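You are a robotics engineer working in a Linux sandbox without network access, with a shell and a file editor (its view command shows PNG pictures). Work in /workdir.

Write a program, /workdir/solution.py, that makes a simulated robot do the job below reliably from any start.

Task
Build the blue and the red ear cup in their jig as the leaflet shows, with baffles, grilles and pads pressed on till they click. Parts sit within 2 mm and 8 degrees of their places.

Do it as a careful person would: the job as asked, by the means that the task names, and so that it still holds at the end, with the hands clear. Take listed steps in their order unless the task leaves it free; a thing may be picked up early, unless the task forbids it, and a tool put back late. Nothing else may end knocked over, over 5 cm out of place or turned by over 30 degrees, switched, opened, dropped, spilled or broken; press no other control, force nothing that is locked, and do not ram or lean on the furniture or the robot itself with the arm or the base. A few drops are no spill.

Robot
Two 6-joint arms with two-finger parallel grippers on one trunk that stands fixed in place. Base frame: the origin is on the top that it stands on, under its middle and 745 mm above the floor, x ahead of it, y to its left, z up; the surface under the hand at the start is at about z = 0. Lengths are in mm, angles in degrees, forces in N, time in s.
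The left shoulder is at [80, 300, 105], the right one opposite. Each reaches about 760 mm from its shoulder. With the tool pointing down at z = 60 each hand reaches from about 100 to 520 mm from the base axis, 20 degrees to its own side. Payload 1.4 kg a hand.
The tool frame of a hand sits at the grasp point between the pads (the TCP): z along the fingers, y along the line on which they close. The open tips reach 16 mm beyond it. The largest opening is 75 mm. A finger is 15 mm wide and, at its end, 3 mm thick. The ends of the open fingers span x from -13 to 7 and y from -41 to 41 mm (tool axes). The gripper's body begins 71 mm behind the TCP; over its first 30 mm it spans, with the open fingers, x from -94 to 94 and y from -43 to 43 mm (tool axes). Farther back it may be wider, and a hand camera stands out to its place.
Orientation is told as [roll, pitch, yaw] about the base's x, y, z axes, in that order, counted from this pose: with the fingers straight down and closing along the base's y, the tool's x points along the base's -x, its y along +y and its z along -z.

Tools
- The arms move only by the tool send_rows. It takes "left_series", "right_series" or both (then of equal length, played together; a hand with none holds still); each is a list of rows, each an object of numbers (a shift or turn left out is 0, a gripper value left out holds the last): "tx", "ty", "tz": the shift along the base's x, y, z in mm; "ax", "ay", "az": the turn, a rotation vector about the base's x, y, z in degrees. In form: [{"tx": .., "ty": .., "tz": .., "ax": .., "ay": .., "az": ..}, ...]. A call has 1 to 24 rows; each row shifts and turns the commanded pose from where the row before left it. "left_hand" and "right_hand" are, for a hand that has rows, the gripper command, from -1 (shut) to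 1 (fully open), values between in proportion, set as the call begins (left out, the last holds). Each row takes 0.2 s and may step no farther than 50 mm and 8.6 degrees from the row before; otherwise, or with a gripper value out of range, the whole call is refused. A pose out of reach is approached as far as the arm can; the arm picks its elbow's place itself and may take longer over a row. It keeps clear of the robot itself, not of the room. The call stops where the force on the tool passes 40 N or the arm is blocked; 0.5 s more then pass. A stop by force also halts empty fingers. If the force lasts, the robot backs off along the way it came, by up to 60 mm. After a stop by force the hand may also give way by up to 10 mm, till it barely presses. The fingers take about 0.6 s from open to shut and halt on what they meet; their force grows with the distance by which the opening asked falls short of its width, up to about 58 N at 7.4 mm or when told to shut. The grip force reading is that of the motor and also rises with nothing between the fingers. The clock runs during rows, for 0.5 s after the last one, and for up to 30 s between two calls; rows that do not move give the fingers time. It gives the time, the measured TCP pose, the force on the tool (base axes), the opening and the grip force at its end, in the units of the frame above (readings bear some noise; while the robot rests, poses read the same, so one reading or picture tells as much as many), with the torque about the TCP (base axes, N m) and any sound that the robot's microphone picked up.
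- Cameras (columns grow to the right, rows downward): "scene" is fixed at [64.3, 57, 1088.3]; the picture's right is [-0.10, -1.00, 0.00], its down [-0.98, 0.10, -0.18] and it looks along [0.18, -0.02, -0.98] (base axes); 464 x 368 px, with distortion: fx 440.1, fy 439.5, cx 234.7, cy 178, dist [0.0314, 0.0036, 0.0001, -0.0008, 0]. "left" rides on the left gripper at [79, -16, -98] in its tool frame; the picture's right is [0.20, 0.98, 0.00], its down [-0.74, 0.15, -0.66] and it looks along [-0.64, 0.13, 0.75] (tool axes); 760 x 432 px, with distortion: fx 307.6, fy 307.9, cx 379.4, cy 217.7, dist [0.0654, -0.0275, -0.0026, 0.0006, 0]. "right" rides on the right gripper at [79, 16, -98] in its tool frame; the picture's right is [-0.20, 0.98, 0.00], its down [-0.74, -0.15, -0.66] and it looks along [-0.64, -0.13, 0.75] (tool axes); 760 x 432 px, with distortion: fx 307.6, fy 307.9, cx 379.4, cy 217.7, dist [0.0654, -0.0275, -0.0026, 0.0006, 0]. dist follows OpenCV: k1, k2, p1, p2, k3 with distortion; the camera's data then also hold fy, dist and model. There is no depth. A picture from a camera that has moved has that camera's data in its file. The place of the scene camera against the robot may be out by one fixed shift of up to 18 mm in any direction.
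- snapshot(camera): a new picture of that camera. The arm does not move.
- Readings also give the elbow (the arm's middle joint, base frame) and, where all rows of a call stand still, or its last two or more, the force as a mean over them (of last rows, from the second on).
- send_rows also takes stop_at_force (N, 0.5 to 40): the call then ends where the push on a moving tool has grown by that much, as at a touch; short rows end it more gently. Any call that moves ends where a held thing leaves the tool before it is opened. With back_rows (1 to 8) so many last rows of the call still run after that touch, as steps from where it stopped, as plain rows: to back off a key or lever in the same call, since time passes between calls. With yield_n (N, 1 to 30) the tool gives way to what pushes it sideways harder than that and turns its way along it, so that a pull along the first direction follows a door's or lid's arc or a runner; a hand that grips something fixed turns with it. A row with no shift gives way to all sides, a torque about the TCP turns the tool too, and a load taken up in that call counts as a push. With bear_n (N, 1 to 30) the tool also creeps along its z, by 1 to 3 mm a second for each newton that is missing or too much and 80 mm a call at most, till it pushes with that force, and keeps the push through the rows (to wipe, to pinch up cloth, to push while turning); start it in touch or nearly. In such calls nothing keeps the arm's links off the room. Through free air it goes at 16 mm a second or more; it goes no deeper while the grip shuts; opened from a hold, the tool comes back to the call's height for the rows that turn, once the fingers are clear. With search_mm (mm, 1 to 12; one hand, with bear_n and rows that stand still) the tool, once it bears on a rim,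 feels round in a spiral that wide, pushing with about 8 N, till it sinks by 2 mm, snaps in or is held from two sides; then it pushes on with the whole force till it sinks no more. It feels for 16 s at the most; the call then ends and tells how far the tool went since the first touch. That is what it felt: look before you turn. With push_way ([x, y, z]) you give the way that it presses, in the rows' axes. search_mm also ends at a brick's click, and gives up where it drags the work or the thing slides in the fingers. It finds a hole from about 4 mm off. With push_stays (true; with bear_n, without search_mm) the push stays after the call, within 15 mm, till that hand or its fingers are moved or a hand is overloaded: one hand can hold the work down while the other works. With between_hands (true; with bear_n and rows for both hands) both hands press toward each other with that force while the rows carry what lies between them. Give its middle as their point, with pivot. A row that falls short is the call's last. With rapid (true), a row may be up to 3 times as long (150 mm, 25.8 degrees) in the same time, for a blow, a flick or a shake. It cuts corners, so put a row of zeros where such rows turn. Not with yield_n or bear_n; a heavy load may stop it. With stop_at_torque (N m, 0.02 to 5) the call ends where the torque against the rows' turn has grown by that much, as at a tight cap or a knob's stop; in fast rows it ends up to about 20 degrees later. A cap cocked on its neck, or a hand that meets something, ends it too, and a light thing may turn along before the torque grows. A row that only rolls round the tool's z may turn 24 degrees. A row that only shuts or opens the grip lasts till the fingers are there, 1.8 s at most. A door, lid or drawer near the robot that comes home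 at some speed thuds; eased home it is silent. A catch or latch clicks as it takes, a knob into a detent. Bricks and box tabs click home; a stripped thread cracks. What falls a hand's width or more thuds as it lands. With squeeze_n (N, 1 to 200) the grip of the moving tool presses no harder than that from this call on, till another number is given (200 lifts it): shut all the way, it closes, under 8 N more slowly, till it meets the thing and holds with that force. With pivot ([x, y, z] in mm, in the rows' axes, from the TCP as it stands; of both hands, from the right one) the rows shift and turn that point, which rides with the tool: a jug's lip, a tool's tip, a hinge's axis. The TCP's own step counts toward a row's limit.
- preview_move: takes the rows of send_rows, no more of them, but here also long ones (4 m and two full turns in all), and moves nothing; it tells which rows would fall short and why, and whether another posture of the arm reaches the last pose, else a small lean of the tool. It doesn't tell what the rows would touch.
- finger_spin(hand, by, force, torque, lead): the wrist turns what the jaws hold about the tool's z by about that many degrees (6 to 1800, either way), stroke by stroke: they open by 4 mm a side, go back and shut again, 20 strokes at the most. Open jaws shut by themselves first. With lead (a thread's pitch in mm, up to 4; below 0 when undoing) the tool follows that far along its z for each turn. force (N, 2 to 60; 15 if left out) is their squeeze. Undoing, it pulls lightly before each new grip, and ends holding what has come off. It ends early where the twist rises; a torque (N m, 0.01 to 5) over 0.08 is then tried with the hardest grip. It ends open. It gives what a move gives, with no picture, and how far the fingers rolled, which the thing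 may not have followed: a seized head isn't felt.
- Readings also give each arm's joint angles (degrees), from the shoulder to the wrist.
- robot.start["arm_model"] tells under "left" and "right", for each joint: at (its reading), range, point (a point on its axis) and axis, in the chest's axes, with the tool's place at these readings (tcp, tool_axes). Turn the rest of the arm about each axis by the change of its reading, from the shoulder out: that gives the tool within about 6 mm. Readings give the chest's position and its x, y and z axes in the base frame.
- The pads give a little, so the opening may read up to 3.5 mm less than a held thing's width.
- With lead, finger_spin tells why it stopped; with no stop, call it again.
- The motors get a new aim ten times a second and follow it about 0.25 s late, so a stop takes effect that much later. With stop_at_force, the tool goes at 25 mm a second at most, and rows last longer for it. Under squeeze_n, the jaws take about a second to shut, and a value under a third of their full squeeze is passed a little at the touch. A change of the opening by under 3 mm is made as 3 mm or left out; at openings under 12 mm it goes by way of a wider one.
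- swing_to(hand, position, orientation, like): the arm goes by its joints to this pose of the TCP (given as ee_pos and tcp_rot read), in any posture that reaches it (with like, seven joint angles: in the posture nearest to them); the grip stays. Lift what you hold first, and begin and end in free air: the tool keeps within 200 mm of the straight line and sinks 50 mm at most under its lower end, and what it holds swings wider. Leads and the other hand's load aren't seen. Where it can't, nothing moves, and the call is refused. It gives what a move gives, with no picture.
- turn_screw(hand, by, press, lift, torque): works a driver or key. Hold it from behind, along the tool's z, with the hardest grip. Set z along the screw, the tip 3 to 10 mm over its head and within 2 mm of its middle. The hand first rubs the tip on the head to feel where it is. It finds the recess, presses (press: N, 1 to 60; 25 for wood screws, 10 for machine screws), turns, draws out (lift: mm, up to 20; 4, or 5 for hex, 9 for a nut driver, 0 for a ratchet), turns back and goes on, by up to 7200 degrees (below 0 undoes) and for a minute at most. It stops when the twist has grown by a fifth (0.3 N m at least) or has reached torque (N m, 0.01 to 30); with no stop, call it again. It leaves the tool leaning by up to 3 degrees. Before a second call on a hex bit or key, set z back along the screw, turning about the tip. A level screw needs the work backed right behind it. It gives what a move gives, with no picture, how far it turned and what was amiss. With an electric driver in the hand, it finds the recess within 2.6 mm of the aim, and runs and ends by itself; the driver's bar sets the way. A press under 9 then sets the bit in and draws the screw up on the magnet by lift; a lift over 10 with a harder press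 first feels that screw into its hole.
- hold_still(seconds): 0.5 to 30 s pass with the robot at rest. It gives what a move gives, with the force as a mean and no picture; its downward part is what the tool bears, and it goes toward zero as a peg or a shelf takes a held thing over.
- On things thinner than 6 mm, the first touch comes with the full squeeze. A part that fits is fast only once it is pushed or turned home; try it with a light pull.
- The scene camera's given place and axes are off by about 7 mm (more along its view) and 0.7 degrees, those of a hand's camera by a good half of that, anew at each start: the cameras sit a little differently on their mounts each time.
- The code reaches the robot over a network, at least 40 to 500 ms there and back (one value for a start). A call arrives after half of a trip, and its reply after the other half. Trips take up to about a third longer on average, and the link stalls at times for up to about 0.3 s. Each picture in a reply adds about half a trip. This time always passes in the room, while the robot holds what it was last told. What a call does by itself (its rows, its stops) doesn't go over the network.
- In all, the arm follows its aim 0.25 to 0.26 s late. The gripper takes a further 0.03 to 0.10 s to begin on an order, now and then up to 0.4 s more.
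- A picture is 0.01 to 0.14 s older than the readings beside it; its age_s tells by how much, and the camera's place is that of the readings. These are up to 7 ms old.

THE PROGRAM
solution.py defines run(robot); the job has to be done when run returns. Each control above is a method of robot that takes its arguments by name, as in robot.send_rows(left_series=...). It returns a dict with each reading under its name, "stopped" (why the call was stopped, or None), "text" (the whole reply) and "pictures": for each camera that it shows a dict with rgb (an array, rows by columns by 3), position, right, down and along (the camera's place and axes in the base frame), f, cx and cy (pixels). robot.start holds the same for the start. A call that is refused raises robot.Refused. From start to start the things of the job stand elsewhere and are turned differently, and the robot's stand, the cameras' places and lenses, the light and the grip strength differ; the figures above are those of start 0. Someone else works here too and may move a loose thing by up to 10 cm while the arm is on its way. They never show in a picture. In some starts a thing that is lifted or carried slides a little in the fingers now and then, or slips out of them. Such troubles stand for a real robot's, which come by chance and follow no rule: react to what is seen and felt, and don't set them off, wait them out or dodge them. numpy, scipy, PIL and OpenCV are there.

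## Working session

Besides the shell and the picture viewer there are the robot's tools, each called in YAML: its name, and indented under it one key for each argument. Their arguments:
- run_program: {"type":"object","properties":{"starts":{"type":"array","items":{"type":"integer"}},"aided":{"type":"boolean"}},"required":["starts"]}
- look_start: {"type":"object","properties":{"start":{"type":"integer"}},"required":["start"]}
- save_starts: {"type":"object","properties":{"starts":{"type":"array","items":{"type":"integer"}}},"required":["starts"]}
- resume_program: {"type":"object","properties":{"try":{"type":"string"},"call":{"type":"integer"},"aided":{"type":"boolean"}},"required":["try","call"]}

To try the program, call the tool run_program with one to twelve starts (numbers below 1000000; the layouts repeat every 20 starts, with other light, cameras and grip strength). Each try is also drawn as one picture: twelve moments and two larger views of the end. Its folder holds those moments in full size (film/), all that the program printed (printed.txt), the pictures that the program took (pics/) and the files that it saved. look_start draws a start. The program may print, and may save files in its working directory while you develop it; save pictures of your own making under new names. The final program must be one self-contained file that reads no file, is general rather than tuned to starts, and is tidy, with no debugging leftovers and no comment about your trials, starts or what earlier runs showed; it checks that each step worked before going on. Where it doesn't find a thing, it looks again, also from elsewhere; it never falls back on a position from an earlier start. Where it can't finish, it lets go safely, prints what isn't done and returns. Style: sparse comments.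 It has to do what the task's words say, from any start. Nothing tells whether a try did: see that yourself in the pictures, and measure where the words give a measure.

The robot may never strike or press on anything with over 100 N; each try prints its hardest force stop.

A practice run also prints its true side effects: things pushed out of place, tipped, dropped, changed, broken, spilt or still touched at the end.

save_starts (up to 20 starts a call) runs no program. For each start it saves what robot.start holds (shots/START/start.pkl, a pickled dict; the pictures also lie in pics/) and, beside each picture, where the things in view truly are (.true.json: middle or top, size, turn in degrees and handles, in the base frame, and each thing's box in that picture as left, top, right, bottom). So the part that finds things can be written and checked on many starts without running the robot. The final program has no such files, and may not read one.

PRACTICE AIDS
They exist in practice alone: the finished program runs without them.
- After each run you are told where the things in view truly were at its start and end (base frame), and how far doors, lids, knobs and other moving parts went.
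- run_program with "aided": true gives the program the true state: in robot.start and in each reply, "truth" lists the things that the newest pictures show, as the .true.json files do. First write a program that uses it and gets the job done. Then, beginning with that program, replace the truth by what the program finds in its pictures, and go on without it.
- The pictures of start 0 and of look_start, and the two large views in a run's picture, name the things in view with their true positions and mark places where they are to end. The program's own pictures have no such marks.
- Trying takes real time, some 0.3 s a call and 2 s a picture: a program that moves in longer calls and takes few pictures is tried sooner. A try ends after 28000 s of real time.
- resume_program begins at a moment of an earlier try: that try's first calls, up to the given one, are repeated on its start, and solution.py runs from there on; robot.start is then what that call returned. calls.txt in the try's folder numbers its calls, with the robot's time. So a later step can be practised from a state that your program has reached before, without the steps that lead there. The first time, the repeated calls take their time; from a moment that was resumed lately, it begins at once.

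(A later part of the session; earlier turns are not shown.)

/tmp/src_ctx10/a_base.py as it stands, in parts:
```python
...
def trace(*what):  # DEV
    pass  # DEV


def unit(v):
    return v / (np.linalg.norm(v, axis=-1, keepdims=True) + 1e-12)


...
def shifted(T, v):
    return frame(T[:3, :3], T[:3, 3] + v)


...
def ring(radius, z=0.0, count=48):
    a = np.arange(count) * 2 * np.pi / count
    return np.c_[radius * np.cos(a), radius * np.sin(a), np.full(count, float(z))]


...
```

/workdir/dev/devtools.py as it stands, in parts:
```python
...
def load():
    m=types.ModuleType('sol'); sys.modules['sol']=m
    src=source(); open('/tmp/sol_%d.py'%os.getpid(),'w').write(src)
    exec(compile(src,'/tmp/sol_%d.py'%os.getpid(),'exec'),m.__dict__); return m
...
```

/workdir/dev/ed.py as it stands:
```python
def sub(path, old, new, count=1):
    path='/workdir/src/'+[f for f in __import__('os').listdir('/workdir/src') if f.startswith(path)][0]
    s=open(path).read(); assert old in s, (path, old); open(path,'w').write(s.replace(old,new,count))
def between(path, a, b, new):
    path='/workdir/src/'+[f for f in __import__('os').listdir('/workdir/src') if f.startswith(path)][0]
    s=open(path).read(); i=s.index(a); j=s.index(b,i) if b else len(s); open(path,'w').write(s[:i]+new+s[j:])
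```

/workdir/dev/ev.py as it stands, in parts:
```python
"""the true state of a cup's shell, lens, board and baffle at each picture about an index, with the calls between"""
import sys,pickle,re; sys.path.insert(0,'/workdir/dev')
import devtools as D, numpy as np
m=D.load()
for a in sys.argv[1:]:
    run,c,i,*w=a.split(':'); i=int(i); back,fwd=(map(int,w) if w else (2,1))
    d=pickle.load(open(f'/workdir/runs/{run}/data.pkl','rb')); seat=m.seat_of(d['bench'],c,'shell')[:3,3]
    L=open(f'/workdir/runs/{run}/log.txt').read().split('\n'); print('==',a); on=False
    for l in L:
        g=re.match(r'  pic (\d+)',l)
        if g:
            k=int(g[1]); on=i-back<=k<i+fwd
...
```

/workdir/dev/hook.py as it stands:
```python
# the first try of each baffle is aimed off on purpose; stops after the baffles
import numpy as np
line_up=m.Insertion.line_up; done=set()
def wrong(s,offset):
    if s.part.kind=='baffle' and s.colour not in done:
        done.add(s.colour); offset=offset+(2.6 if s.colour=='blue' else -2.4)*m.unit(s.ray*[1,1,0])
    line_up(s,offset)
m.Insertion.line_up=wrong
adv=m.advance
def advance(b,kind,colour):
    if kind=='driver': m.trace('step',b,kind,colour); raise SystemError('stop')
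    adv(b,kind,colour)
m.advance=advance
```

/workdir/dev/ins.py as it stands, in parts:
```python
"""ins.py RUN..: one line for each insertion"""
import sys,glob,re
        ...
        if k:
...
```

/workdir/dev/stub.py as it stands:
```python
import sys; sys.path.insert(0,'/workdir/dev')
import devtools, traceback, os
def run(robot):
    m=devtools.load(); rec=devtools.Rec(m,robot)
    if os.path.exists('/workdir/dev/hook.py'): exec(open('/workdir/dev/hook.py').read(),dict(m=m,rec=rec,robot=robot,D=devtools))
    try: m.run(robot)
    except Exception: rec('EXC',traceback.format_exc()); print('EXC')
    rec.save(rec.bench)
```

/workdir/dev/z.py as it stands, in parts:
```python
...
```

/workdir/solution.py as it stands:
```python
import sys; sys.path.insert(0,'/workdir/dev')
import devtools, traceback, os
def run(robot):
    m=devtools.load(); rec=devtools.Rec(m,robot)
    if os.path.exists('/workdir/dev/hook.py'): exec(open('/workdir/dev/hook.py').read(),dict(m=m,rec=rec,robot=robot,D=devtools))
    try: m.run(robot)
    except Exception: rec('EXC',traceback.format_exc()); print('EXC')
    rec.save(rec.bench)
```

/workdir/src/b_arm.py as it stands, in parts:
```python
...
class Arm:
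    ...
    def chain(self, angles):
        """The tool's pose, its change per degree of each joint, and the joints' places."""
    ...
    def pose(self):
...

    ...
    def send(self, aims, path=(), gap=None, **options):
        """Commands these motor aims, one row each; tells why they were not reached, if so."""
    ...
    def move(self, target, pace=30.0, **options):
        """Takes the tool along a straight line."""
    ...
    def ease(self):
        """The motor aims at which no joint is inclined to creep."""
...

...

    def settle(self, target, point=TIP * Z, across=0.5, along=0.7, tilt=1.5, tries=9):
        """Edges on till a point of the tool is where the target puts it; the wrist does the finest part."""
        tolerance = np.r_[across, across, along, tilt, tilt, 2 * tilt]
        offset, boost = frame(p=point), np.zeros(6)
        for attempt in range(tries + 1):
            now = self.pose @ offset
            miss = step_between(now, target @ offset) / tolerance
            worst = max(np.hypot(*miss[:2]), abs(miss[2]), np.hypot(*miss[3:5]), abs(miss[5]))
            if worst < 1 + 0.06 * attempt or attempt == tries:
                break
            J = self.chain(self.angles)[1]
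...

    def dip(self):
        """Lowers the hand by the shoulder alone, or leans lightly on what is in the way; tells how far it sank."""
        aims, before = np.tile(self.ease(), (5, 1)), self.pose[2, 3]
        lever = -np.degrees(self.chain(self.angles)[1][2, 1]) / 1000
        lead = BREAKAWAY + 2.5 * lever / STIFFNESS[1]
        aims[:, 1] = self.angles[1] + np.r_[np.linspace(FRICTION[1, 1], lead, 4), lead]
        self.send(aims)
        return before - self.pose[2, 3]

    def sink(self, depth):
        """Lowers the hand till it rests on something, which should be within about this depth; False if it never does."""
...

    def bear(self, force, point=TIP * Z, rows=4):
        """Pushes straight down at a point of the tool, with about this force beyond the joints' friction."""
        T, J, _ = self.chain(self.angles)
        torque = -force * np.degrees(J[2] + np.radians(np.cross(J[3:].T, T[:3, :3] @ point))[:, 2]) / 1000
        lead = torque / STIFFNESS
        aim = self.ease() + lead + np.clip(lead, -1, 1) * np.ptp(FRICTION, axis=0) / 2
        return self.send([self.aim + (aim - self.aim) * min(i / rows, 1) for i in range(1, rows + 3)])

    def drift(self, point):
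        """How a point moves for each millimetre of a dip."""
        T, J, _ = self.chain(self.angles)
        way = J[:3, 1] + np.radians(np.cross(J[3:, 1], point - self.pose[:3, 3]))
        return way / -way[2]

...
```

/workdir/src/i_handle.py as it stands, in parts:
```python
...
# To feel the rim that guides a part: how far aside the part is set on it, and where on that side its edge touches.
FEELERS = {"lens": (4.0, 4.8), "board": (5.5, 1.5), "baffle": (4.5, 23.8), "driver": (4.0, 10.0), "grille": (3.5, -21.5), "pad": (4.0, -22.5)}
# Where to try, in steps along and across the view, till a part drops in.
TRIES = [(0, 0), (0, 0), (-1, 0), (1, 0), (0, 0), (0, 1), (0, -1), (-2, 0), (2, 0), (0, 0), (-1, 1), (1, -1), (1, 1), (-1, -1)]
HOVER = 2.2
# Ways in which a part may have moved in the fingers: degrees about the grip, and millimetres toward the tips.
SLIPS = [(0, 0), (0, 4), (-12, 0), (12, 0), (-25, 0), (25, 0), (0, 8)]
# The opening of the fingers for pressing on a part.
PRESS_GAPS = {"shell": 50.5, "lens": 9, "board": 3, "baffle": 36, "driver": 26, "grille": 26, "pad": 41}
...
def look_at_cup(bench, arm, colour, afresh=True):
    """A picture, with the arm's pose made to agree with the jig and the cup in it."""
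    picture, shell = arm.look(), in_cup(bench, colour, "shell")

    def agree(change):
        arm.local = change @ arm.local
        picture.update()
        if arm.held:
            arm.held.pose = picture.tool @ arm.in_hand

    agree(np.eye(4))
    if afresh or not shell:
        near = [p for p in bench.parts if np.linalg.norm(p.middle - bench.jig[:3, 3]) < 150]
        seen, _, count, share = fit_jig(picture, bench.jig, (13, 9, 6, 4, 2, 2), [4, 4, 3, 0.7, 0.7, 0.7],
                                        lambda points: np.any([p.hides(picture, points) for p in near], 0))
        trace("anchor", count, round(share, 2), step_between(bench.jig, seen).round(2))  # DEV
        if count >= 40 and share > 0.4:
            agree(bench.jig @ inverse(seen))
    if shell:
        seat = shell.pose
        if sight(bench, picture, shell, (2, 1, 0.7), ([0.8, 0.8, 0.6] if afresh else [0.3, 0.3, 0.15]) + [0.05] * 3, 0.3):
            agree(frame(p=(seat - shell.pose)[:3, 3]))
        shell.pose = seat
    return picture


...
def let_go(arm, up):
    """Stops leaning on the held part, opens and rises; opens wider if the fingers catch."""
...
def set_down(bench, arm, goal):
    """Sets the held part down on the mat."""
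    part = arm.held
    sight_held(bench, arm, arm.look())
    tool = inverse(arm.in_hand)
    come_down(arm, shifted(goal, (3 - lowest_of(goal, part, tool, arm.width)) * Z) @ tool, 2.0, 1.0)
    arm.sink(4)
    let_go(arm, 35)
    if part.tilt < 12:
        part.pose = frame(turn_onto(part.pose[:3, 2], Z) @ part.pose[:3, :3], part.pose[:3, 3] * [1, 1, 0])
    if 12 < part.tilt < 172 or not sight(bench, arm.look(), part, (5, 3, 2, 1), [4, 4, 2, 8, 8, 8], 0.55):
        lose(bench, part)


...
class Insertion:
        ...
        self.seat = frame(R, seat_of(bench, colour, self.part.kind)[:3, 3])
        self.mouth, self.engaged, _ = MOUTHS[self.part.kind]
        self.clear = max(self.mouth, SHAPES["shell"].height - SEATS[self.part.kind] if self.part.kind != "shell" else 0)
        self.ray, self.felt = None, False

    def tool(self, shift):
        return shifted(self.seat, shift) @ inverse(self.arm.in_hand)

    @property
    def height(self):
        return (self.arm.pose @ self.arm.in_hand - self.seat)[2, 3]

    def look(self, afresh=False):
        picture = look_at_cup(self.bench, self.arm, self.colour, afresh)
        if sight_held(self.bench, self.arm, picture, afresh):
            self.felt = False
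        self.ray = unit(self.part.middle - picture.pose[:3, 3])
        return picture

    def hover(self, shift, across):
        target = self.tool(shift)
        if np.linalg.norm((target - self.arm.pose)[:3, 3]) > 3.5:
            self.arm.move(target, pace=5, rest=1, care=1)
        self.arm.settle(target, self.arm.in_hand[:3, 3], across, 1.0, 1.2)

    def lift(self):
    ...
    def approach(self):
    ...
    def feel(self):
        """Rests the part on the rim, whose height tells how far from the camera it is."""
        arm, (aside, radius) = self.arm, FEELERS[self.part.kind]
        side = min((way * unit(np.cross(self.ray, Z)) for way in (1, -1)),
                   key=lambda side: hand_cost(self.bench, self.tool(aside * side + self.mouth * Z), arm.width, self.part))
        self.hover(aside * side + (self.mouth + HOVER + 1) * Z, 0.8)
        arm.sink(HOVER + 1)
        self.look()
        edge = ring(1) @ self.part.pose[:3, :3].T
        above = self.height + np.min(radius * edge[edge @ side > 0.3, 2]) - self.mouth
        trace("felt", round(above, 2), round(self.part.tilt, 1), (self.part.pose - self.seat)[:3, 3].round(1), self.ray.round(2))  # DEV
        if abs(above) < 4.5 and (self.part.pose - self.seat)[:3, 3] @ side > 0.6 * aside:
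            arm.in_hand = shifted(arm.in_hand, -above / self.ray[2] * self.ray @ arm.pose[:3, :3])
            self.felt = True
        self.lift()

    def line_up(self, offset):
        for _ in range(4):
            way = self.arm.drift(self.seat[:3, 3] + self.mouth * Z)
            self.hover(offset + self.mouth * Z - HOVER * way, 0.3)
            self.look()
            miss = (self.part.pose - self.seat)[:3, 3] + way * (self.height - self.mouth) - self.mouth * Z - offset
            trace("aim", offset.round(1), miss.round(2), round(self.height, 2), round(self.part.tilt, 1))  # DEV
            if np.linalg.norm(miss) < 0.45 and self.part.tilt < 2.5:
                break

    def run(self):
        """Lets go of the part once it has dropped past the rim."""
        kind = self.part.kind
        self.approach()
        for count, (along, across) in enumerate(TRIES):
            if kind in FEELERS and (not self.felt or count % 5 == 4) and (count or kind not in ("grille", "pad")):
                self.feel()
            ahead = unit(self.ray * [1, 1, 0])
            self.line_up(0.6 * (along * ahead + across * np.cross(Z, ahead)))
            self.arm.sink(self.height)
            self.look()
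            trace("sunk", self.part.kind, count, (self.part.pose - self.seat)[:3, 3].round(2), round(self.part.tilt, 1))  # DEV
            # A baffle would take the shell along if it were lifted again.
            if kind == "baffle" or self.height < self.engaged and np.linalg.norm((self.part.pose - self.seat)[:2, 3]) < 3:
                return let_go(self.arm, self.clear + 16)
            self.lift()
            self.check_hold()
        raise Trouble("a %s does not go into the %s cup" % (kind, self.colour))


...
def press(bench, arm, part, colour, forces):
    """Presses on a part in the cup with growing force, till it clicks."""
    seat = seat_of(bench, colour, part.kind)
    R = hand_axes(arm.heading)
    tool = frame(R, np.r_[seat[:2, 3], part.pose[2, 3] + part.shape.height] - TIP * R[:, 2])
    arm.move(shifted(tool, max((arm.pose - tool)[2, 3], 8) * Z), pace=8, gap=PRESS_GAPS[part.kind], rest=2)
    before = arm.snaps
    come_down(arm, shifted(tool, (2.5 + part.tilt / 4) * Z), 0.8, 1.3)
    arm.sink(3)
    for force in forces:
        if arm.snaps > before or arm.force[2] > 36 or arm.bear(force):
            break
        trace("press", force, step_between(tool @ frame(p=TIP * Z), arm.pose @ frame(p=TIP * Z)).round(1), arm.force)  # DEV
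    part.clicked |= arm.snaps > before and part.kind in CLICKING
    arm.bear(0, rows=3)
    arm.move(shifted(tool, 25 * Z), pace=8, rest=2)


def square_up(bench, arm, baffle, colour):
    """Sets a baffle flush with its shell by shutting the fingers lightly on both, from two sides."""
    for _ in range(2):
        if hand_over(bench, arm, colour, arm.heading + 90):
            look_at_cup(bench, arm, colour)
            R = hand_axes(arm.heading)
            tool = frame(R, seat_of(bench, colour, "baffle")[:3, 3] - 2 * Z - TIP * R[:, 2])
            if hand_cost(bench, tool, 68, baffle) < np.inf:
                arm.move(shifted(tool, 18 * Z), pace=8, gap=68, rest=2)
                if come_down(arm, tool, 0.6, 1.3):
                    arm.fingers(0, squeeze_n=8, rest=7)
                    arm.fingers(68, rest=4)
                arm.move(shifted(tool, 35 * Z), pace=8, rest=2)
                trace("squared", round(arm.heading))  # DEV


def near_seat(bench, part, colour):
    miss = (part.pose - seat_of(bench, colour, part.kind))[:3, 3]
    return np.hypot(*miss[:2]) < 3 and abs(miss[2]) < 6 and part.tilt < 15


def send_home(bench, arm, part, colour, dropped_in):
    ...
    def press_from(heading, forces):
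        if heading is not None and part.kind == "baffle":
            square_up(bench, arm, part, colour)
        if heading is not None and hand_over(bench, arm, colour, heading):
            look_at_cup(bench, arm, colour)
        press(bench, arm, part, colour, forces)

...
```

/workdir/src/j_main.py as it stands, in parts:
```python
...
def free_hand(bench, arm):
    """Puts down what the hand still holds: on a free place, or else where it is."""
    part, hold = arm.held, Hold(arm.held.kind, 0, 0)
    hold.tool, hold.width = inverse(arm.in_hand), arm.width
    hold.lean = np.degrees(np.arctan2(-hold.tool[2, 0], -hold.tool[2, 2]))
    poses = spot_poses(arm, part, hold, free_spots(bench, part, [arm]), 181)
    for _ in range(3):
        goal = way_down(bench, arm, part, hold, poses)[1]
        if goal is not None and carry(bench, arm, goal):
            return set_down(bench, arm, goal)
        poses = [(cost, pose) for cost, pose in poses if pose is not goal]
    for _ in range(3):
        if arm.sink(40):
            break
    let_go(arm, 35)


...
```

```bash
cd /workdir; rm dev/hook.py; mkdir -p /tmp/src_ctx11 && cp src/* /tmp/src_ctx11/; cat dev/ed.py; PYTHONPATH=dev python - <<'EOF'
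from ed import *
sub('i','([0.8, 0.8, 0.6] if afresh else [0.3, 0.3, 0.15]) + [0.05] * 3','[1, 1, 0.6 if afresh else 0.15] + [0.05] * 3')
sub('i',' "baffle": (4.5, 23.8),','')
between('i','def square_up','def near_seat','')
sub('i','''        if heading is not None and part.kind == "baffle":
            square_up(bench, arm, part, colour)
''','')
sub('i','''    def hover(self, shift, across):
        target = self.tool(shift)
        if np.linalg.norm((target - self.arm.pose)[:3, 3]) > 3.5:
            self.arm.move(target, pace=5, rest=1, care=1)
        self.arm.settle(target, self.arm.in_hand[:3, 3], across, 1.0, 1.2)
''','''    def hover(self, shift, across):
        target = self.tool(shift)
        if np.linalg.norm((target - self.arm.pose)[:3, 3]) > 3.5:
            self.arm.move(shifted(target, Z), pace=5, rest=1, care=1)
        self.arm.settle(target, self.arm.in_hand[:3, 3], across, 1.0, 1.2, 0.8 if self.part.kind == "board" else 3)
''')
sub('b','across=0.5, along=0.7, tilt=1.5, tries=9):','across=0.5, along=0.7, tilt=1.5, twist=3.0, tries=9):')
sub('b','tilt, tilt, 2 * tilt]','tilt, tilt, twist]')
sub('i','''    def line_up(self, offset):
        for _ in range(4):
            way = self.arm.drift(self.seat[:3, 3] + self.mouth * Z)
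''','''    def line_up(self, offset, way):
        """Hovers where the part will meet the mouth at this offset, if it comes down this way."""
        for attempt in range(7):
''')
sub('i','if np.linalg.norm(miss) < 0.45 and self.part.tilt < 2.5:','if np.linalg.norm(miss) < 0.4 + 0.06 * attempt and self.part.tilt < 2.5 + 0.5 * attempt:')
sub('i','''        self.approach()
        for count''','''        self.approach()
        if kind == "baffle":
            # Pressed on the rim while it is held, it would jolt the shell and upset what lies inside.
            self.line_up(0 * Z, -Z)
            return let_go(self.arm, self.clear + 16)
        for count''')
sub('i','self.line_up(0.6 * (along * ahead + across * np.cross(Z, ahead)))','self.line_up(0.6 * (along * ahead + across * np.cross(Z, ahead)), self.arm.drift(self.seat[:3, 3] + self.mouth * Z))')
sub('i','''            # A baffle would take the shell along if it were lifted again.
            if kind == "baffle" or self.height''','''            if self.height''')
EOF
sed -i 's/if w\[1\]==.felt.: line/if w[1]=="aim": line+="."\n        if w[1]=="felt": line/' dev/ins.py; cp dev/stub.py solution.py; python -c "
import sys; sys.path.insert(0,'dev'); import devtools; devtools.load()"
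```

```text
def sub(path, old, new, count=1):
    path='/workdir/src/'+[f for f in __import__('os').listdir('/workdir/src') if f.startswith(path)][0]
    s=open(path).read(); assert old in s, (path, old); open(path,'w').write(s.replace(old,new,count))
def between(path, a, b, new):
    path='/workdir/src/'+[f for f in __import__('os').listdir('/workdir/src') if f.startswith(path)][0]
    s=open(path).read(); i=s.index(a); j=s.index(b,i) if b else len(s); open(path,'w').write(s[:i]+new+s[j:])
```

run_program:
  starts: [80,81,82,83]
  aided: true

```text
start 80: the program ran to its end; ended at 1122 s after 926 calls; force stops 0; side effects: none; picture: runs/040_start80/film.png
truly, at the start (base frame, mm): cup shell middle [413.0, 142.0, 18.0], turned -28.0 degrees; lamp lens middle [306.0, -36.0, 13.0], turned -8.0 degrees; round lamp board middle [463.0, 285.0, 7.0], turned 18.0 degrees; speaker driver middle [220.0, 249.0, 6.0], turned 97.0 degrees; cup shell middle [524.0, -395.0, 12.0], turned 29.0 degrees; lamp lens middle [448.0, -256.0, 8.0], turned 19.0 degrees; round lamp board middle [423.0, -203.0, 13.0], turned -57.0 degrees; speaker driver middle [431.0, -46.0, 6.0], turned -120.0 degrees; baffle ring middle [399.0, 310.0, 18.0], turned -90.0 degrees; speaker grille middle [328.0, 250.0, 11.0], turned -102.0 degrees; ear pad middle [445.0, 28.0, 8.0], turned -92.0 degrees; baffle ring middle [399.0, -380.0, 18.0], turned -90.0 degrees; speaker grille middle [373.0, -276.0, 10.0], turned -75.0 degrees; ear pad middle [420.0, -128.0, 8.0], turned 64.0 degrees; small pad carton middle [657.0, 445.0, 50.0], turned -92.0 degrees; small driver carton middle [657.0, -505.0, 50.0], turned -95.0 degrees
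truly, at the end (base frame, mm): cup shell middle [296.0, 18.0, 20.0], turned -47.0 degrees; cup shell middle [297.0, -88.0, 20.0], turned 80.0 degrees; baffle ring middle [296.0, 18.0, 33.0], turned -137.0 degrees; speaker grille middle [296.0, 18.0, 41.0], turned -142.0 degrees; ear pad middle [296.0, 18.0, 46.0], turned -53.0 degrees; baffle ring middle [297.0, -88.0, 33.0], turned -36.0 degrees; speaker grille middle [297.0, -88.0, 41.0], turned -34.0 degrees; ear pad middle [297.0, -88.0, 46.0], turned 77.0 degrees; small pad carton middle [657.0, 445.0, 50.0], turned -92.0 degrees; small driver carton middle [657.0, -505.0, 50.0], turned -95.0 degrees
Both cups are built.

start 81: the program ran to its end; ended at 1065 s after 898 calls; force stops 0; side effects: none; picture: runs/040_start81/film.png
truly, at the start (base frame, mm): cup shell middle [114.0, 128.0, 12.0], turned -61.0 degrees; lamp lens middle [507.0, 291.0, 5.0], turned -159.0 degrees; speaker driver middle [201.0, 23.0, 6.0], turned 61.0 degrees; cup shell middle [286.0, -313.0, 18.0], turned 144.0 degrees; round lamp board middle [395.0, -130.0, 7.0], turned -64.0 degrees; speaker driver middle [500.0, -406.0, 6.0], turned 22.0 degrees; baffle ring middle [399.0, 260.0, 18.0], turned -90.0 degrees; speaker grille middle [317.0, 265.0, 16.0], turned -90.0 degrees; ear pad middle [496.0, 220.0, 8.0], turned 117.0 degrees; baffle ring middle [399.0, -430.0, 18.0], turned -90.0 degrees; speaker grille middle [317.0, -435.0, 16.0], turned -90.0 degrees; ear pad middle [266.0, -219.0, 12.0], turned -58.0 degrees; leaflet middle [600.0, -89.0, 133.0], turned -93.0 degrees; small pad carton middle [657.0, 395.0, 50.0], turned -92.0 degrees; small driver carton middle [657.0, -555.0, 50.0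], turned -95.0 degrees
truly, at the end (base frame, mm): cup shell middle [297.0, -32.0, 20.0], turned -101.0 degrees; cup shell middle [296.0, -138.0, 20.0], turned -156.0 degrees; baffle ring middle [297.0, -32.0, 33.0], turned -146.0 degrees; speaker grille middle [297.0, -32.0, 41.0], turned -134.0 degrees; ear pad middle [297.0, -32.0, 46.0], turned 63.0 degrees; baffle ring middle [296.0, -138.0, 33.0], turned -29.0 degrees; speaker grille middle [296.0, -138.0, 41.0], turned -28.0 degrees; ear pad middle [296.0, -138.0, 46.0], turned -89.0 degrees; small pad carton middle [657.0, 395.0, 50.0], turned -92.0 degrees
Trying again: a driver is not where it was
Both cups are built.

start 82: the program ran to its end; ended at 1098 s after 1038 calls; force stops 0; side effects: none; picture: runs/040_start82/film.png
truly, at the start (base frame, mm): cup shell middle [400.0, 428.0, 12.0], turned 16.0 degrees; lamp lens middle [465.0, -130.0, 5.0], turned 83.0 degrees; round lamp board middle [229.0, 399.0, 7.0], turned -12.0 degrees; speaker driver middle [437.0, 37.0, 6.0], turned -153.0 degrees; cup shell middle [171.0, -287.0, 12.0], turned -80.0 degrees; lamp lens middle [475.0, -212.0, 5.0], turned -151.0 degrees; round lamp board middle [468.0, -451.0, 7.0], turned -99.0 degrees; speaker driver middle [322.0, -133.0, 14.0], turned -149.0 degrees; baffle ring middle [399.0, 310.0, 18.0], turned -90.0 degrees; speaker grille middle [397.0, 181.0, 10.0], turned -92.0 degrees; ear pad middle [211.0, -23.0, 8.0], turned 59.0 degrees; baffle ring middle [399.0, -380.0, 18.0], turned -90.0 degrees; speaker grille middle [317.0, -385.0, 16.0], turned -90.0 degrees; ear pad middle [291.0, -229.0, 14.0], turned 126.0 degrees; small pad carton middle [657.0, 445.0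, 50.0], turned -92.0 degrees; leaflet middle [611.0, -54.0, 133.0], turned -92.0 degrees
truly, at the end (base frame, mm): cup shell middle [297.0, 17.0, 20.0], turned -48.0 degrees; cup shell middle [296.0, -87.0, 20.0], turned -97.0 degrees; speaker driver middle [297.0, -87.0, 36.0], turned 173.0 degrees; baffle ring middle [297.0, 17.0, 33.0], turned -139.0 degrees; speaker grille middle [297.0, 17.0, 41.0], turned -129.0 degrees; ear pad middle [297.0, 17.0, 46.0], turned 77.0 degrees; baffle ring middle [296.0, -87.0, 33.0], turned -35.0 degrees; speaker grille middle [296.0, -87.0, 41.0], turned -25.0 degrees; ear pad middle [296.0, -87.0, 46.0], turned 161.0 degrees; small pad carton middle [657.0, 445.0, 50.0], turned -92.0 degrees; small driver carton middle [657.0, -505.0, 50.0], turned -95.0 degrees
Both cups are built.

start 83: the program ran to its end; ended at 1053 s after 883 calls; force stops 0; side effects: none; picture: runs/040_start83/film.png
truly, at the start (base frame, mm): cup shell middle [127.0, 149.0, 12.0], turned 44.0 degrees; lamp lens middle [392.0, 460.0, 5.0], turned 14.0 degrees; round lamp board middle [163.0, -17.0, 7.0], turned -100.0 degrees; speaker driver middle [415.0, 26.0, 6.0], turned 36.0 degrees; cup shell middle [440.0, -70.0, 12.0], turned -174.0 degrees; lamp lens middle [96.0, -122.0, 5.0], turned -168.0 degrees; round lamp board middle [448.0, -135.0, 7.0], turned -159.0 degrees; speaker driver middle [357.0, -67.0, 6.0], turned -108.0 degrees; baffle ring middle [399.0, 360.0, 18.0], turned -90.0 degrees; speaker grille middle [317.0, 365.0, 16.0], turned -90.0 degrees; ear pad middle [372.0, 249.0, 14.0], turned -155.0 degrees; baffle ring middle [400.0, -331.0, 18.0], turned -95.0 degrees; speaker grille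 middle [315.0, -267.0, 12.0], turned -84.0 degrees; ear pad middle [600.0, -214.0, 8.0], turned -29.0 degrees; leaflet middle [622.0, 74.0, 133.0], turned -94.0 degrees; small driver carton middle [657.0, -455.0, 50.0], turned -95.0 degrees
truly, at the end (base frame, mm): cup shell middle [296.0, 68.0, 20.0], turned 0.0 degrees; cup shell middle [297.0, -38.0, 20.0], turned 173.0 degrees; baffle ring middle [296.0, 68.0, 33.0], turned -134.0 degrees; speaker grille middle [296.0, 68.0, 41.0], turned -140.0 degrees; ear pad middle [296.0, 68.0, 46.0], turned 172.0 degrees; baffle ring middle [297.0, -38.0, 33.0], turned -50.0 degrees; speaker grille middle [297.0, -38.0, 41.0], turned -113.0 degrees; ear pad middle [297.0, -38.0, 46.0], turned -35.0 degrees; small driver carton middle [657.0, -455.0, 50.0], turned -95.0 degrees; small pad carton middle [657.0, 495.0, 50.0], turned -92.0 degrees
Both cups are built.
```

```bash
cd /workdir; python dev/fin.py 040; L=2 python dev/jolt2.py 040; python dev/jolt.py 040; python dev/ins.py 040_ | cut -c1-150
```

```text
040_start80 blue: sh le bo-88 ba dr gr pa | red: sh le bo-90 ba dr gr pa
040_start81 blue: sh le bo-90 ba dr gr pa | red: sh le bo-91 ba dr gr pa
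040_start82 blue: sh le bo-88 ba dr gr pa | red: sh le bo-94 ba dr gr pa
040_start83 blue: sh le bo-98![ 1. -1.  0.]t0y-98.0 ba dr gr pa upset {'board': 167} | red: sh le bo-94 ba dr gr pa
040_start80:blue:143 driver ['hand'] {'shell': 2.0, 'lens': 2.0, 'board': 2.0} tilt 0 0
040_start81:red:139 driver ['dipped'] {'shell': -1.0, 'board': -2.0} tilt 0 0
040_start81:red:140 driver ['hand'] {'shell': -2.0, 'board': -2.0} tilt 0 0
040_start82:red:146 driver ['hand'] {'shell': -1.0, 'lens': -2.0, 'board': -2.0} tilt 0 0
040_start83:blue:167 pad ['dipped'] {'shell': -1.0, 'lens': -6.0, 'board': -8.0} tilt 0 0
('board', 'open') 7 upset 0 rms 1.6 >=3: [4]
('baffle', 'hover') 19 upset 0 rms 0.0 >=3: []
('baffle', 'open') 24 upset 0 rms 0.0 >=3: []
('baffle', 'other') 16 upset 0 rms 0.0 >=3: []
('baffle', 'press') 8 upset 0 rms 0.0 >=3: []
('driver', 'feel') 8 upset 0 rms 0.0 >=3: []
('driver', 'hover') 27 upset 0 rms 0.0 >=3: []
('driver', 'open') 28 upset 0 rms 0.7 >=3: []
('driver', 'other') 18 upset 0 rms 0.0 >=3: []
('driver', 'sink') 8 upset 0 rms 0.7 >=3: []
('grille', 'feel') 1 upset 0 rms 0.0 >=3: []
('grille', 'hover') 22 upset 0 rms 0.0 >=3: []
('grille', 'open') 21 upset 0 rms 0.0 >=3: []
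('grille', 'other') 19 upset 0 rms 0.0 >=3: []
('grille', 'press') 8 upset 0 rms 0.4 >=3: []
('grille', 'sink') 8 upset 0 rms 0.4 >=3: []
('pad', 'hover') 19 upset 0 rms 0.0 >=3: []
('pad', 'open') 23 upset 0 rms 0.2 >=3: []
('pad', 'other') 20 upset 0 rms 0.0 >=3: []
('pad', 'press') 8 upset 0 rms 0.4 >=3: []
('pad', 'sink') 8 upset 0 rms 2.9 >=3: [8]
040_start80
 shell blue l... h0.8 r(-0.5,-0.8,t0) 72s
 aside lens l 35s
 shell red r.. h-0.8 r(-0.0,-1.6,t0) 40s
 lens blue r f1.0.. h0.4 r(0.1,0.4,t0) 56s
 lens red r 0s
 aside lens r 45s
 lens red r f0.5... h0.4 r(-0.1,0.3,t0) 57s
 board blue l S f0.2. h0.3 r(0.2,0.1,t0) 44s
 board red r f0.6.. h0.2 r(0.5,-0.3,t0) 52s
 baffle blue l.. r(0.1,-0.4,t2) <snap 28> r(-0.1,-0.3,t0) 61s
 baffle red r.. r(-0.1,1.0,t0) <snap 22> r(-0.1,-0.1,t0) 67s
 driver blue l S f-1.2... h0.7 r(-0.5,0.9,t0) 71s
 driver red r f-0.2.. h0.7 r(-0.1,0.0,t0) 79s
 grille blue l S.. h1.9 r(-0.1,2.6,t4) <snap 24> r(-0.1,0.6,t0) 79s
 grille red r.. h1.4 r(-0.0,1.1,t0) <snap 23> r(-0.0,0.6,t0) 69s
 pad blue l S... h0.9 r(-0.0,1.4,t0) <snap 28> r(-0.1,0.7,t0) 66s
 pad red r S. h1.1 r(0.5,2.3,t0) <snap 23> r(0.3,1.6,t0) 70s end 1122
040_start81
 shell blue l. h0.9 r(-0.3,0.0,t0) 42s
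 shell red r. h0.3 r(0.1,-1.5,t0) 32s
 lens blue l f0.8. h0.1 r(-0.0,0.4,t0) 58s
 lens red r f0.9. h0.4 r(0.1,0.3,t0) 76s
 board blue l f0.0.. h-0.3 r(-0.1,0.0,t0) 53s
 board red r f0.1. h0.0 r(0.4,-0.1,t0) 51s
 baffle blue l.. r(-0.3,1.0,t2) <snap 21> r(-0.1,0.2,t0) 73s
 baffle red r. r(-0.2,0.3,t3) <snap 22> r(-0.0,-0.3,t0) 46s
 driver blue l f-1.2..... h1.4 r(-0.0,0.1,t0) 70s
 driver red r !a driver is not where it was 21s
 driver red r f0.1.. h-0.1 r(0.2,0.8,t0) 60s
 grille blue l. h1.6 r(-0.1,1.3,t0) <snap 14> r(-0.1,0.8,t0) 53s
 grille red r. h3.5 f2.6.. S h1.5t6 r(1.1,-0.1,t6) r(-2.0,1.1,t4) r(2.8,3.9,t6) r(-0.3,3.5,t2) r(-0.1,2.2,t0) r(0.4,2.1,t0) <snap 23> r(0.4,1.5,t3) 10
 pad blue l... h1.6 r(-0.0,1.9,t0) <snap 17> r(0.1,1.6,t0) 72s
 pad red r. h1.7 r(-0.1,1.8,t0) <snap 27> r(-0.2,1.1,t0) 73s end 1065
040_start82
 shell blue l... h1.2 r(-0.6,-0.8,t0) 62s
 aside driver r 66s
 shell red r. h0.2 r(0.5,-2.7,t0) r(-0.3,-1.4,t0) r(0.5,-1.1,t0) 70s
 lens blue r f1.2.. h0.3 r(-0.2,0.2,t0) 68s
 lens red r f0.5... h0.6 r(0.3,0.3,t0) 65s
 board blue l f0.4.. h0.1 r(-0.1,-0.5,t0) 49s
 board red r f-0.8... h0.5 r(0.5,0.1,t0) 60s
 baffle blue l. r(-0.3,1.2,t0) <snap 28> r(-0.0,-0.5,t0) 65s
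 baffle red r. r(-0.3,0.5,t0) <snap 23> r(0.2,-1.1,t0) 55s
 driver blue l f-0.4.. h1.2 r(-0.2,0.5,t0) 53s
 driver red r f-1.8.. h2.6 r(0.0,1.7,t1) r(-0.1,1.2,t1) r(0.6,1.4,t1) 55s
 grille blue l... h1.5 r(-0.1,1.4,t0) <snap 29> r(-0.0,0.7,t0) 71s
 grille red r.. h1.3 r(-0.5,1.0,t0) <snap 29> r(0.1,0.6,t0) 62s
 pad blue r. S h3.4t9 r(0.4,1.9,t9) r(-2.6,3.9,t8) r(2.6,4.5,t7) r(0.0,1.1,t0) r(-0.6,3.3,t1) <snap 26> r(-0.2,0.2,t0) 94s
 pad red r. S h2.9t8 r(-0.8,2.3,t1) <snap 30> r(0.0,0.5,t1) 51s end 1098
040_start83
 shell blue l S.. h0.3 r(-0.3,-1.4,t0) 35s
 shell red r.. h0.4 r(0.5,-1.4,t0) 44s
 lens blue l f1.7.. h0.2 r(-0.0,0.2,t0) 61s
 lens red l f1.5.. h0.2 r(-0.0,0.2,t0) 53s
 board blue l S f1.3. h-0.1 r(-0.1,0.1,t0) 46s
 board red r 0s
 aside board r 43s
 board red r f-0.7.. h-0.1 r(0.2,0.1,t0) 45s
 baffle blue l. r(0.0,0.7,t0) <snap 29> r(-0.2,-0.4,t0) 59s
 baffle red r. r(0.2,0.1,t2) <snap 28> r(0.2,-0.6,t0) 49s
 driver blue l f-1.1. h0.8 r(0.3,0.2,t0) 49s
 driver red r S f-1.4.. h0.5 r(0.3,-0.0,t0) 62s
 grille blue l. h1.5 r(0.2,1.1,t0) <snap 23> r(-0.1,0.7,t0) 56s
 grille red r.. h1.4 r(0.2,1.1,t0) <snap 29> r(0.1,0.8,t0) 73s
 pad blue l.. S h0.4 r(0.1,1.6,t0) <snap 29> r(0.2,0.9,t0) 68s
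 pad red r 0s
 aside pad r 55s
 pad red r... h0.1 r(0.3,1.8,t0) <snap 22> r(0.1,1.2,t0) 71s end 1053
```

```bash
cd /workdir; python dev/ev.py 040_start83:blue:167:1:2 040_start81:red:139:1:2 040_start82:red:146:2:0 | cut -c1-220; python dev/z.py 040_start83 166:pad 167:pad 168:pad 158:grille
```

```text
== 040_start83:blue:167:1:2
PIC 166 sh[296,67,20]t0y1 le[296,67,14]t0y-42 bo[296,68,21]t0y-90 dr[296,67,36]t0y35 ba[296,67,33]t0y-133 gr[296,67,41]t0y-140 pa[295,67,55]t1y175
     895s l n5 tip [298. 66.9 42.7] F [-3.1 2.9 1.8] gap 57.6 
     896s l n5 tip [299.4 65.4 38. ] F [-3.4 2.7 2. ] gap 57.2 
     898s l n5 tip [300.4 65.1 37.1] F [-3. 4. 3.1] gap 57.2 
     899s l n5 tip [300.4 64.9 37. ] F [-4.3 3.4 4.3] gap 56.8 
PIC 167 sh[296,68,20]t0y0 le[296,68,14]t0y-48 bo[297,67,21]t0y-98 dr[297,68,36]t0y35 ba[296,68,33]t0y-134 gr[296,68,41]t0y-140 pa[296,68,47]t0y172
     902s l n4 tip [300.3 64.8 37. ] F [ 0.6 0.2 -0.3] gap 64.0 {'left_hand': 0.7066666666666668} 
     904s l n6 tip [300. 64.6 60.1] F [-0.3 -1.1 -2.7] gap 64.0 
PIC 168 sh[296,68,20]t0y0 le[296,68,14]t0y-48 bo[297,67,21]t0y-98 dr[297,68,36]t0y35 ba[296,68,33]t0y-134 gr[296,68,41]t0y-140 pa[296,68,47]t0y172
     905s l n3 tip [297.4 67.8 62.5] F [-4.8 2.4 -1.1] gap 48.0 {'left_hand': 0.09333333333333327} 
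     915s l n5 tip [296.8 67.9 55.6] F [-4.3 3.5 1.9] gap 42.0 
     916s l n5 tip [296.7 68. 55.4] F [-3.4 3.8 2.3] gap 42.0 
     918s l n6 tip [296.9 67.9 55.2] F [-0.9 1.3 8.7] gap 42.0 
     920s l n6 tip [297.1 67.8 55.4] F [-0.3 -0.8 16.7] gap 42.0 
     922s l n6 tip [296.7 67.5 55.4] F [ 1.1 -0.3 22.6] gap 42.0 
     924s l n6 tip [295.9 68.6 52.6] F [-0.7 0.1 28.6] gap 42.0 ['heard: snap']
     925s l n5 tip [297.2 67.2 54.2] F [ 4. -2.7 4.5] gap 42.0 
     927s l n6 tip [296.2 68.6 78.6] F [-0.8 -0.9 -2.9] gap 42.0 
PIC 169 sh[296,68,20]t0y0 le[296,68,14]t0y-48 bo[297,67,21]t0y-98 dr[297,68,36]t0y35 ba[296,68,33]t0y-134 gr[296,68,41]t0y-140 pa[296,68,46]t0y172
== 040_start81:red:139:1:2
PIC 138 sh[296,-137,20]t0y-153 bo[295,-137,21]t0y-89 dr[296,-137,46]t1y107 ba[296,-137,33]t0y-26
     756s r n5 tip [ 298.4 -135.4 44.2] F [-1.6 -1.1 0.8] gap 38.5 
     758s r n5 tip [ 298.9 -135.2 39.4] F [-2.2 -1.6 2. ] gap 38.5 
     760s r n5 tip [ 298.9 -135.3 39. ] F [-4.5 -2.5 4.1] gap 38.5 
PIC 139 sh[296,-137,20]t0y-154 bo[295,-138,21]t0y-91 dr[296,-137,36]t1y107 ba[296,-137,33]t0y-27
     762s r n4 tip [ 298.7 -135.1 38.8] F [-0.4 0. 0. ] gap 45.5 {'right_hand': 0.22666666666666657} 
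     764s r n6 tip [ 298.9 -135. 63.1] F [ 0. 0.1 -3.2] gap 45.5 
PIC 140 sh[297,-137,20]t0y-156 bo[297,-136,21]t0y-93 dr[297,-137,36]t0y105 ba[297,-137,33]t0y-29
     772s r n12 tip [ 231.4 -421. 125.8] F [-0.2 0.8 -4.9] gap 45.5 
     773s l n4 tip [233.1 372.7 123.2] F [-1.7 -0.1 -2.9] gap 59.3 {'left_hand': 0.5733333333333333} 
     776s l n9 tip [310.4 264.6 44.8] F [-4.7 1.2 -1.1] gap 59.3 {'left_hand': 0.5733333333333333} 
PIC 141 sh[297,-137,20]t0y-156 bo[297,-136,21]t0y-93 dr[297,-137,36]t0y105 ba[297,-137,33]t0y-29
== 040_start82:red:146:2:0
PIC 144 sh[296,-87,20]t0y-95 le[296,-87,14]t0y176 bo[296,-87,21]t0y-90 dr[296,-87,45]t1y176 ba[296,-87,33]t0y-33
     806s r n5 tip [298. -87.6 38.6] F [-3.1 -3. 0. ] gap 38.9 
     807s r n5 tip [298. -87.5 38.2] F [-5.2 -3.7 4.4] gap 38.9 
PIC 145 sh[296,-87,20]t0y-95 le[296,-87,14]t0y176 bo[295,-88,21]t0y-90 dr[296,-88,38]t2y176 ba[296,-87,33]t0y-33
     810s r n4 tip [297.8 -87.1 38.3] F [1.2 1. 0.7] gap 45.9 {'right_hand': 0.22666666666666657} 
     812s r n6 tip [297.4 -87.3 61.8] F [ 0.2 1. -3. ] gap 45.9 
PIC 146 sh[297,-87,20]t0y-96 le[297,-87,14]t0y174 bo[297,-88,21]t0y-92 dr[297,-87,36]t0y175 ba[297,-87,33]t0y-34
```

View /tmp/v.png

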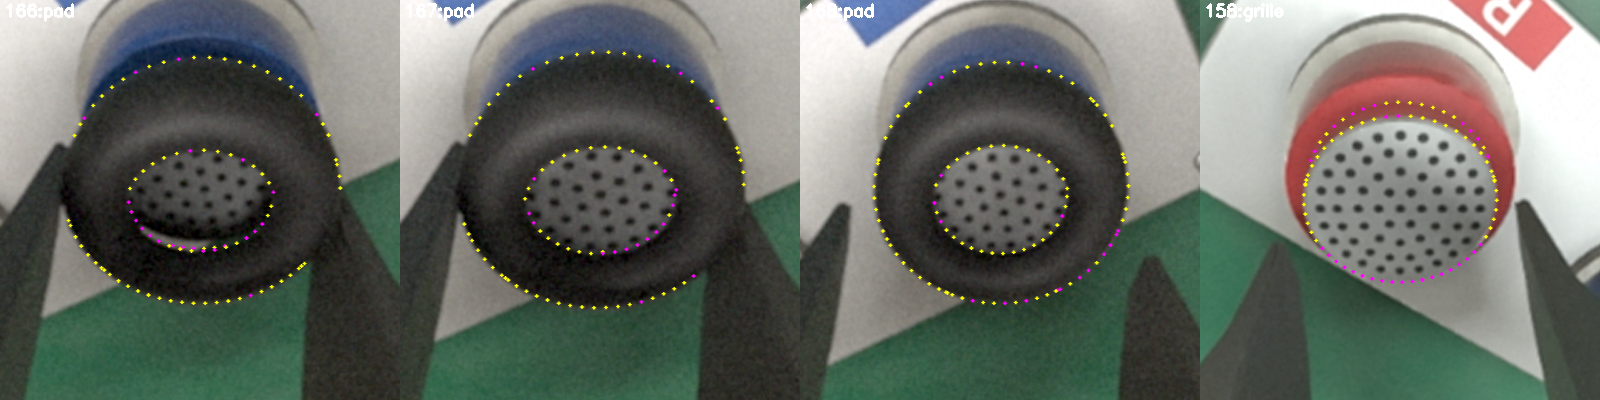

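```bash
cd /workdir; PYTHONPATH=dev python - <<'EOF'
from ed import *
between('b','    def dip(self):','    def bear(','''    def sink(self, most, step=4.0):
        """Lowers the hand by the shoulder alone till it leans lightly on something; False if it sinks this far instead."""
        lever = -np.degrees(self.chain(self.angles)[1][2, 1]) / 1000
        firm, stride = BREAKAWAY + 2.5 * lever / STIFFNESS[1], np.degrees(step / 1000 / lever)
        aim, lowest, stuck = self.ease(), self.pose[2, 3] - most, False
        aim[1] = self.angles[1] + FRICTION[1, 1]
        while not stuck and self.pose[2, 3] > lowest:
            before, last, aim = self.pose[2, 3], aim, aim.copy()
            aim[1] = min(aim[1] + stride, self.angles[1] + firm)
            leaning = aim[1] > self.angles[1] + firm - 0.01
            stuck = self.send([(last + aim) / 2, aim, aim]) or (leaning and before - self.pose[2, 3] < 0.4)
            trace("dipped", round(before - self.pose[2, 3], 2), round(aim[1] - self.angles[1], 2))  # DEV
        return bool(stuck)

''')
sub('b','for each millimetre of a dip.','for each millimetre that the hand sinks.')
sub('i','    arm.sink(4)\n','    arm.sink(10)\n')
sub('i','        arm.sink(HOVER + 1)\n','        arm.sink(HOVER + 7)\n')
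sub('i','    arm.sink(3)\n','    arm.sink(9)\n')
sub('j','''    for _ in range(3):
        if arm.sink(40):
            break
''','''    arm.sink(120)
''')
sub('i',', "grille": (3.5, -21.5), "pad": (4.0, -22.5)}','}')
sub('i','HOVER = 2.2\n','''HOVER = 2.2
# Parts that are let go just over their places, aimed so far along the view: held, they would shove the cup and turn the board in it.
DROPS = {"baffle": 0.2, "grille": 0.2, "pad": 0.5}
''')
between('i','        if kind == "baffle":\n            # Pressed','            self.look()\n            trace("sunk"','''        if kind in DROPS:
            self.line_up(DROPS[kind] * self.ahead, -Z)
            return let_go(self.arm, self.clear + 16)
        for count, (along, across) in enumerate(TRIES):
            if kind in FEELERS and (not self.felt or count % 5 == 4):
                self.feel()
            self.line_up(0.6 * (along * self.ahead + across * np.cross(Z, self.ahead)), self.arm.drift(self.seat[:3, 3] + self.mouth * Z))
            if kind == "driver":
                self.arm.sink(self.height - self.engaged + 0.4, step=1.3)
            else:
                self.arm.sink(self.height + 4)
''')
sub('i','''    def look(self, afresh=False):''','''    @property
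    def ahead(self):
        return unit(self.ray * [1, 1, 0])

    def look(self, afresh=False):''')
sub('i','''        edge = ring(1) @ self.part.pose[:3, :3].T
''','''        edge = ring(1) @ self.part.pose[:3, :3].T
''')
EOF
grep -n "sink(\|dip(" src/*.py
```

```text
src/b_arm.py:294:    def sink(self, most, step=4.0):
src/i_handle.py:195:    arm.sink(10)
src/i_handle.py:275:        arm.sink(HOVER + 7)
src/i_handle.py:307:                self.arm.sink(self.height - self.engaged + 0.4, step=1.3)
src/i_handle.py:309:                self.arm.sink(self.height + 4)
src/i_handle.py:357:    arm.sink(9)
src/j_main.py:111:    arm.sink(120)
```

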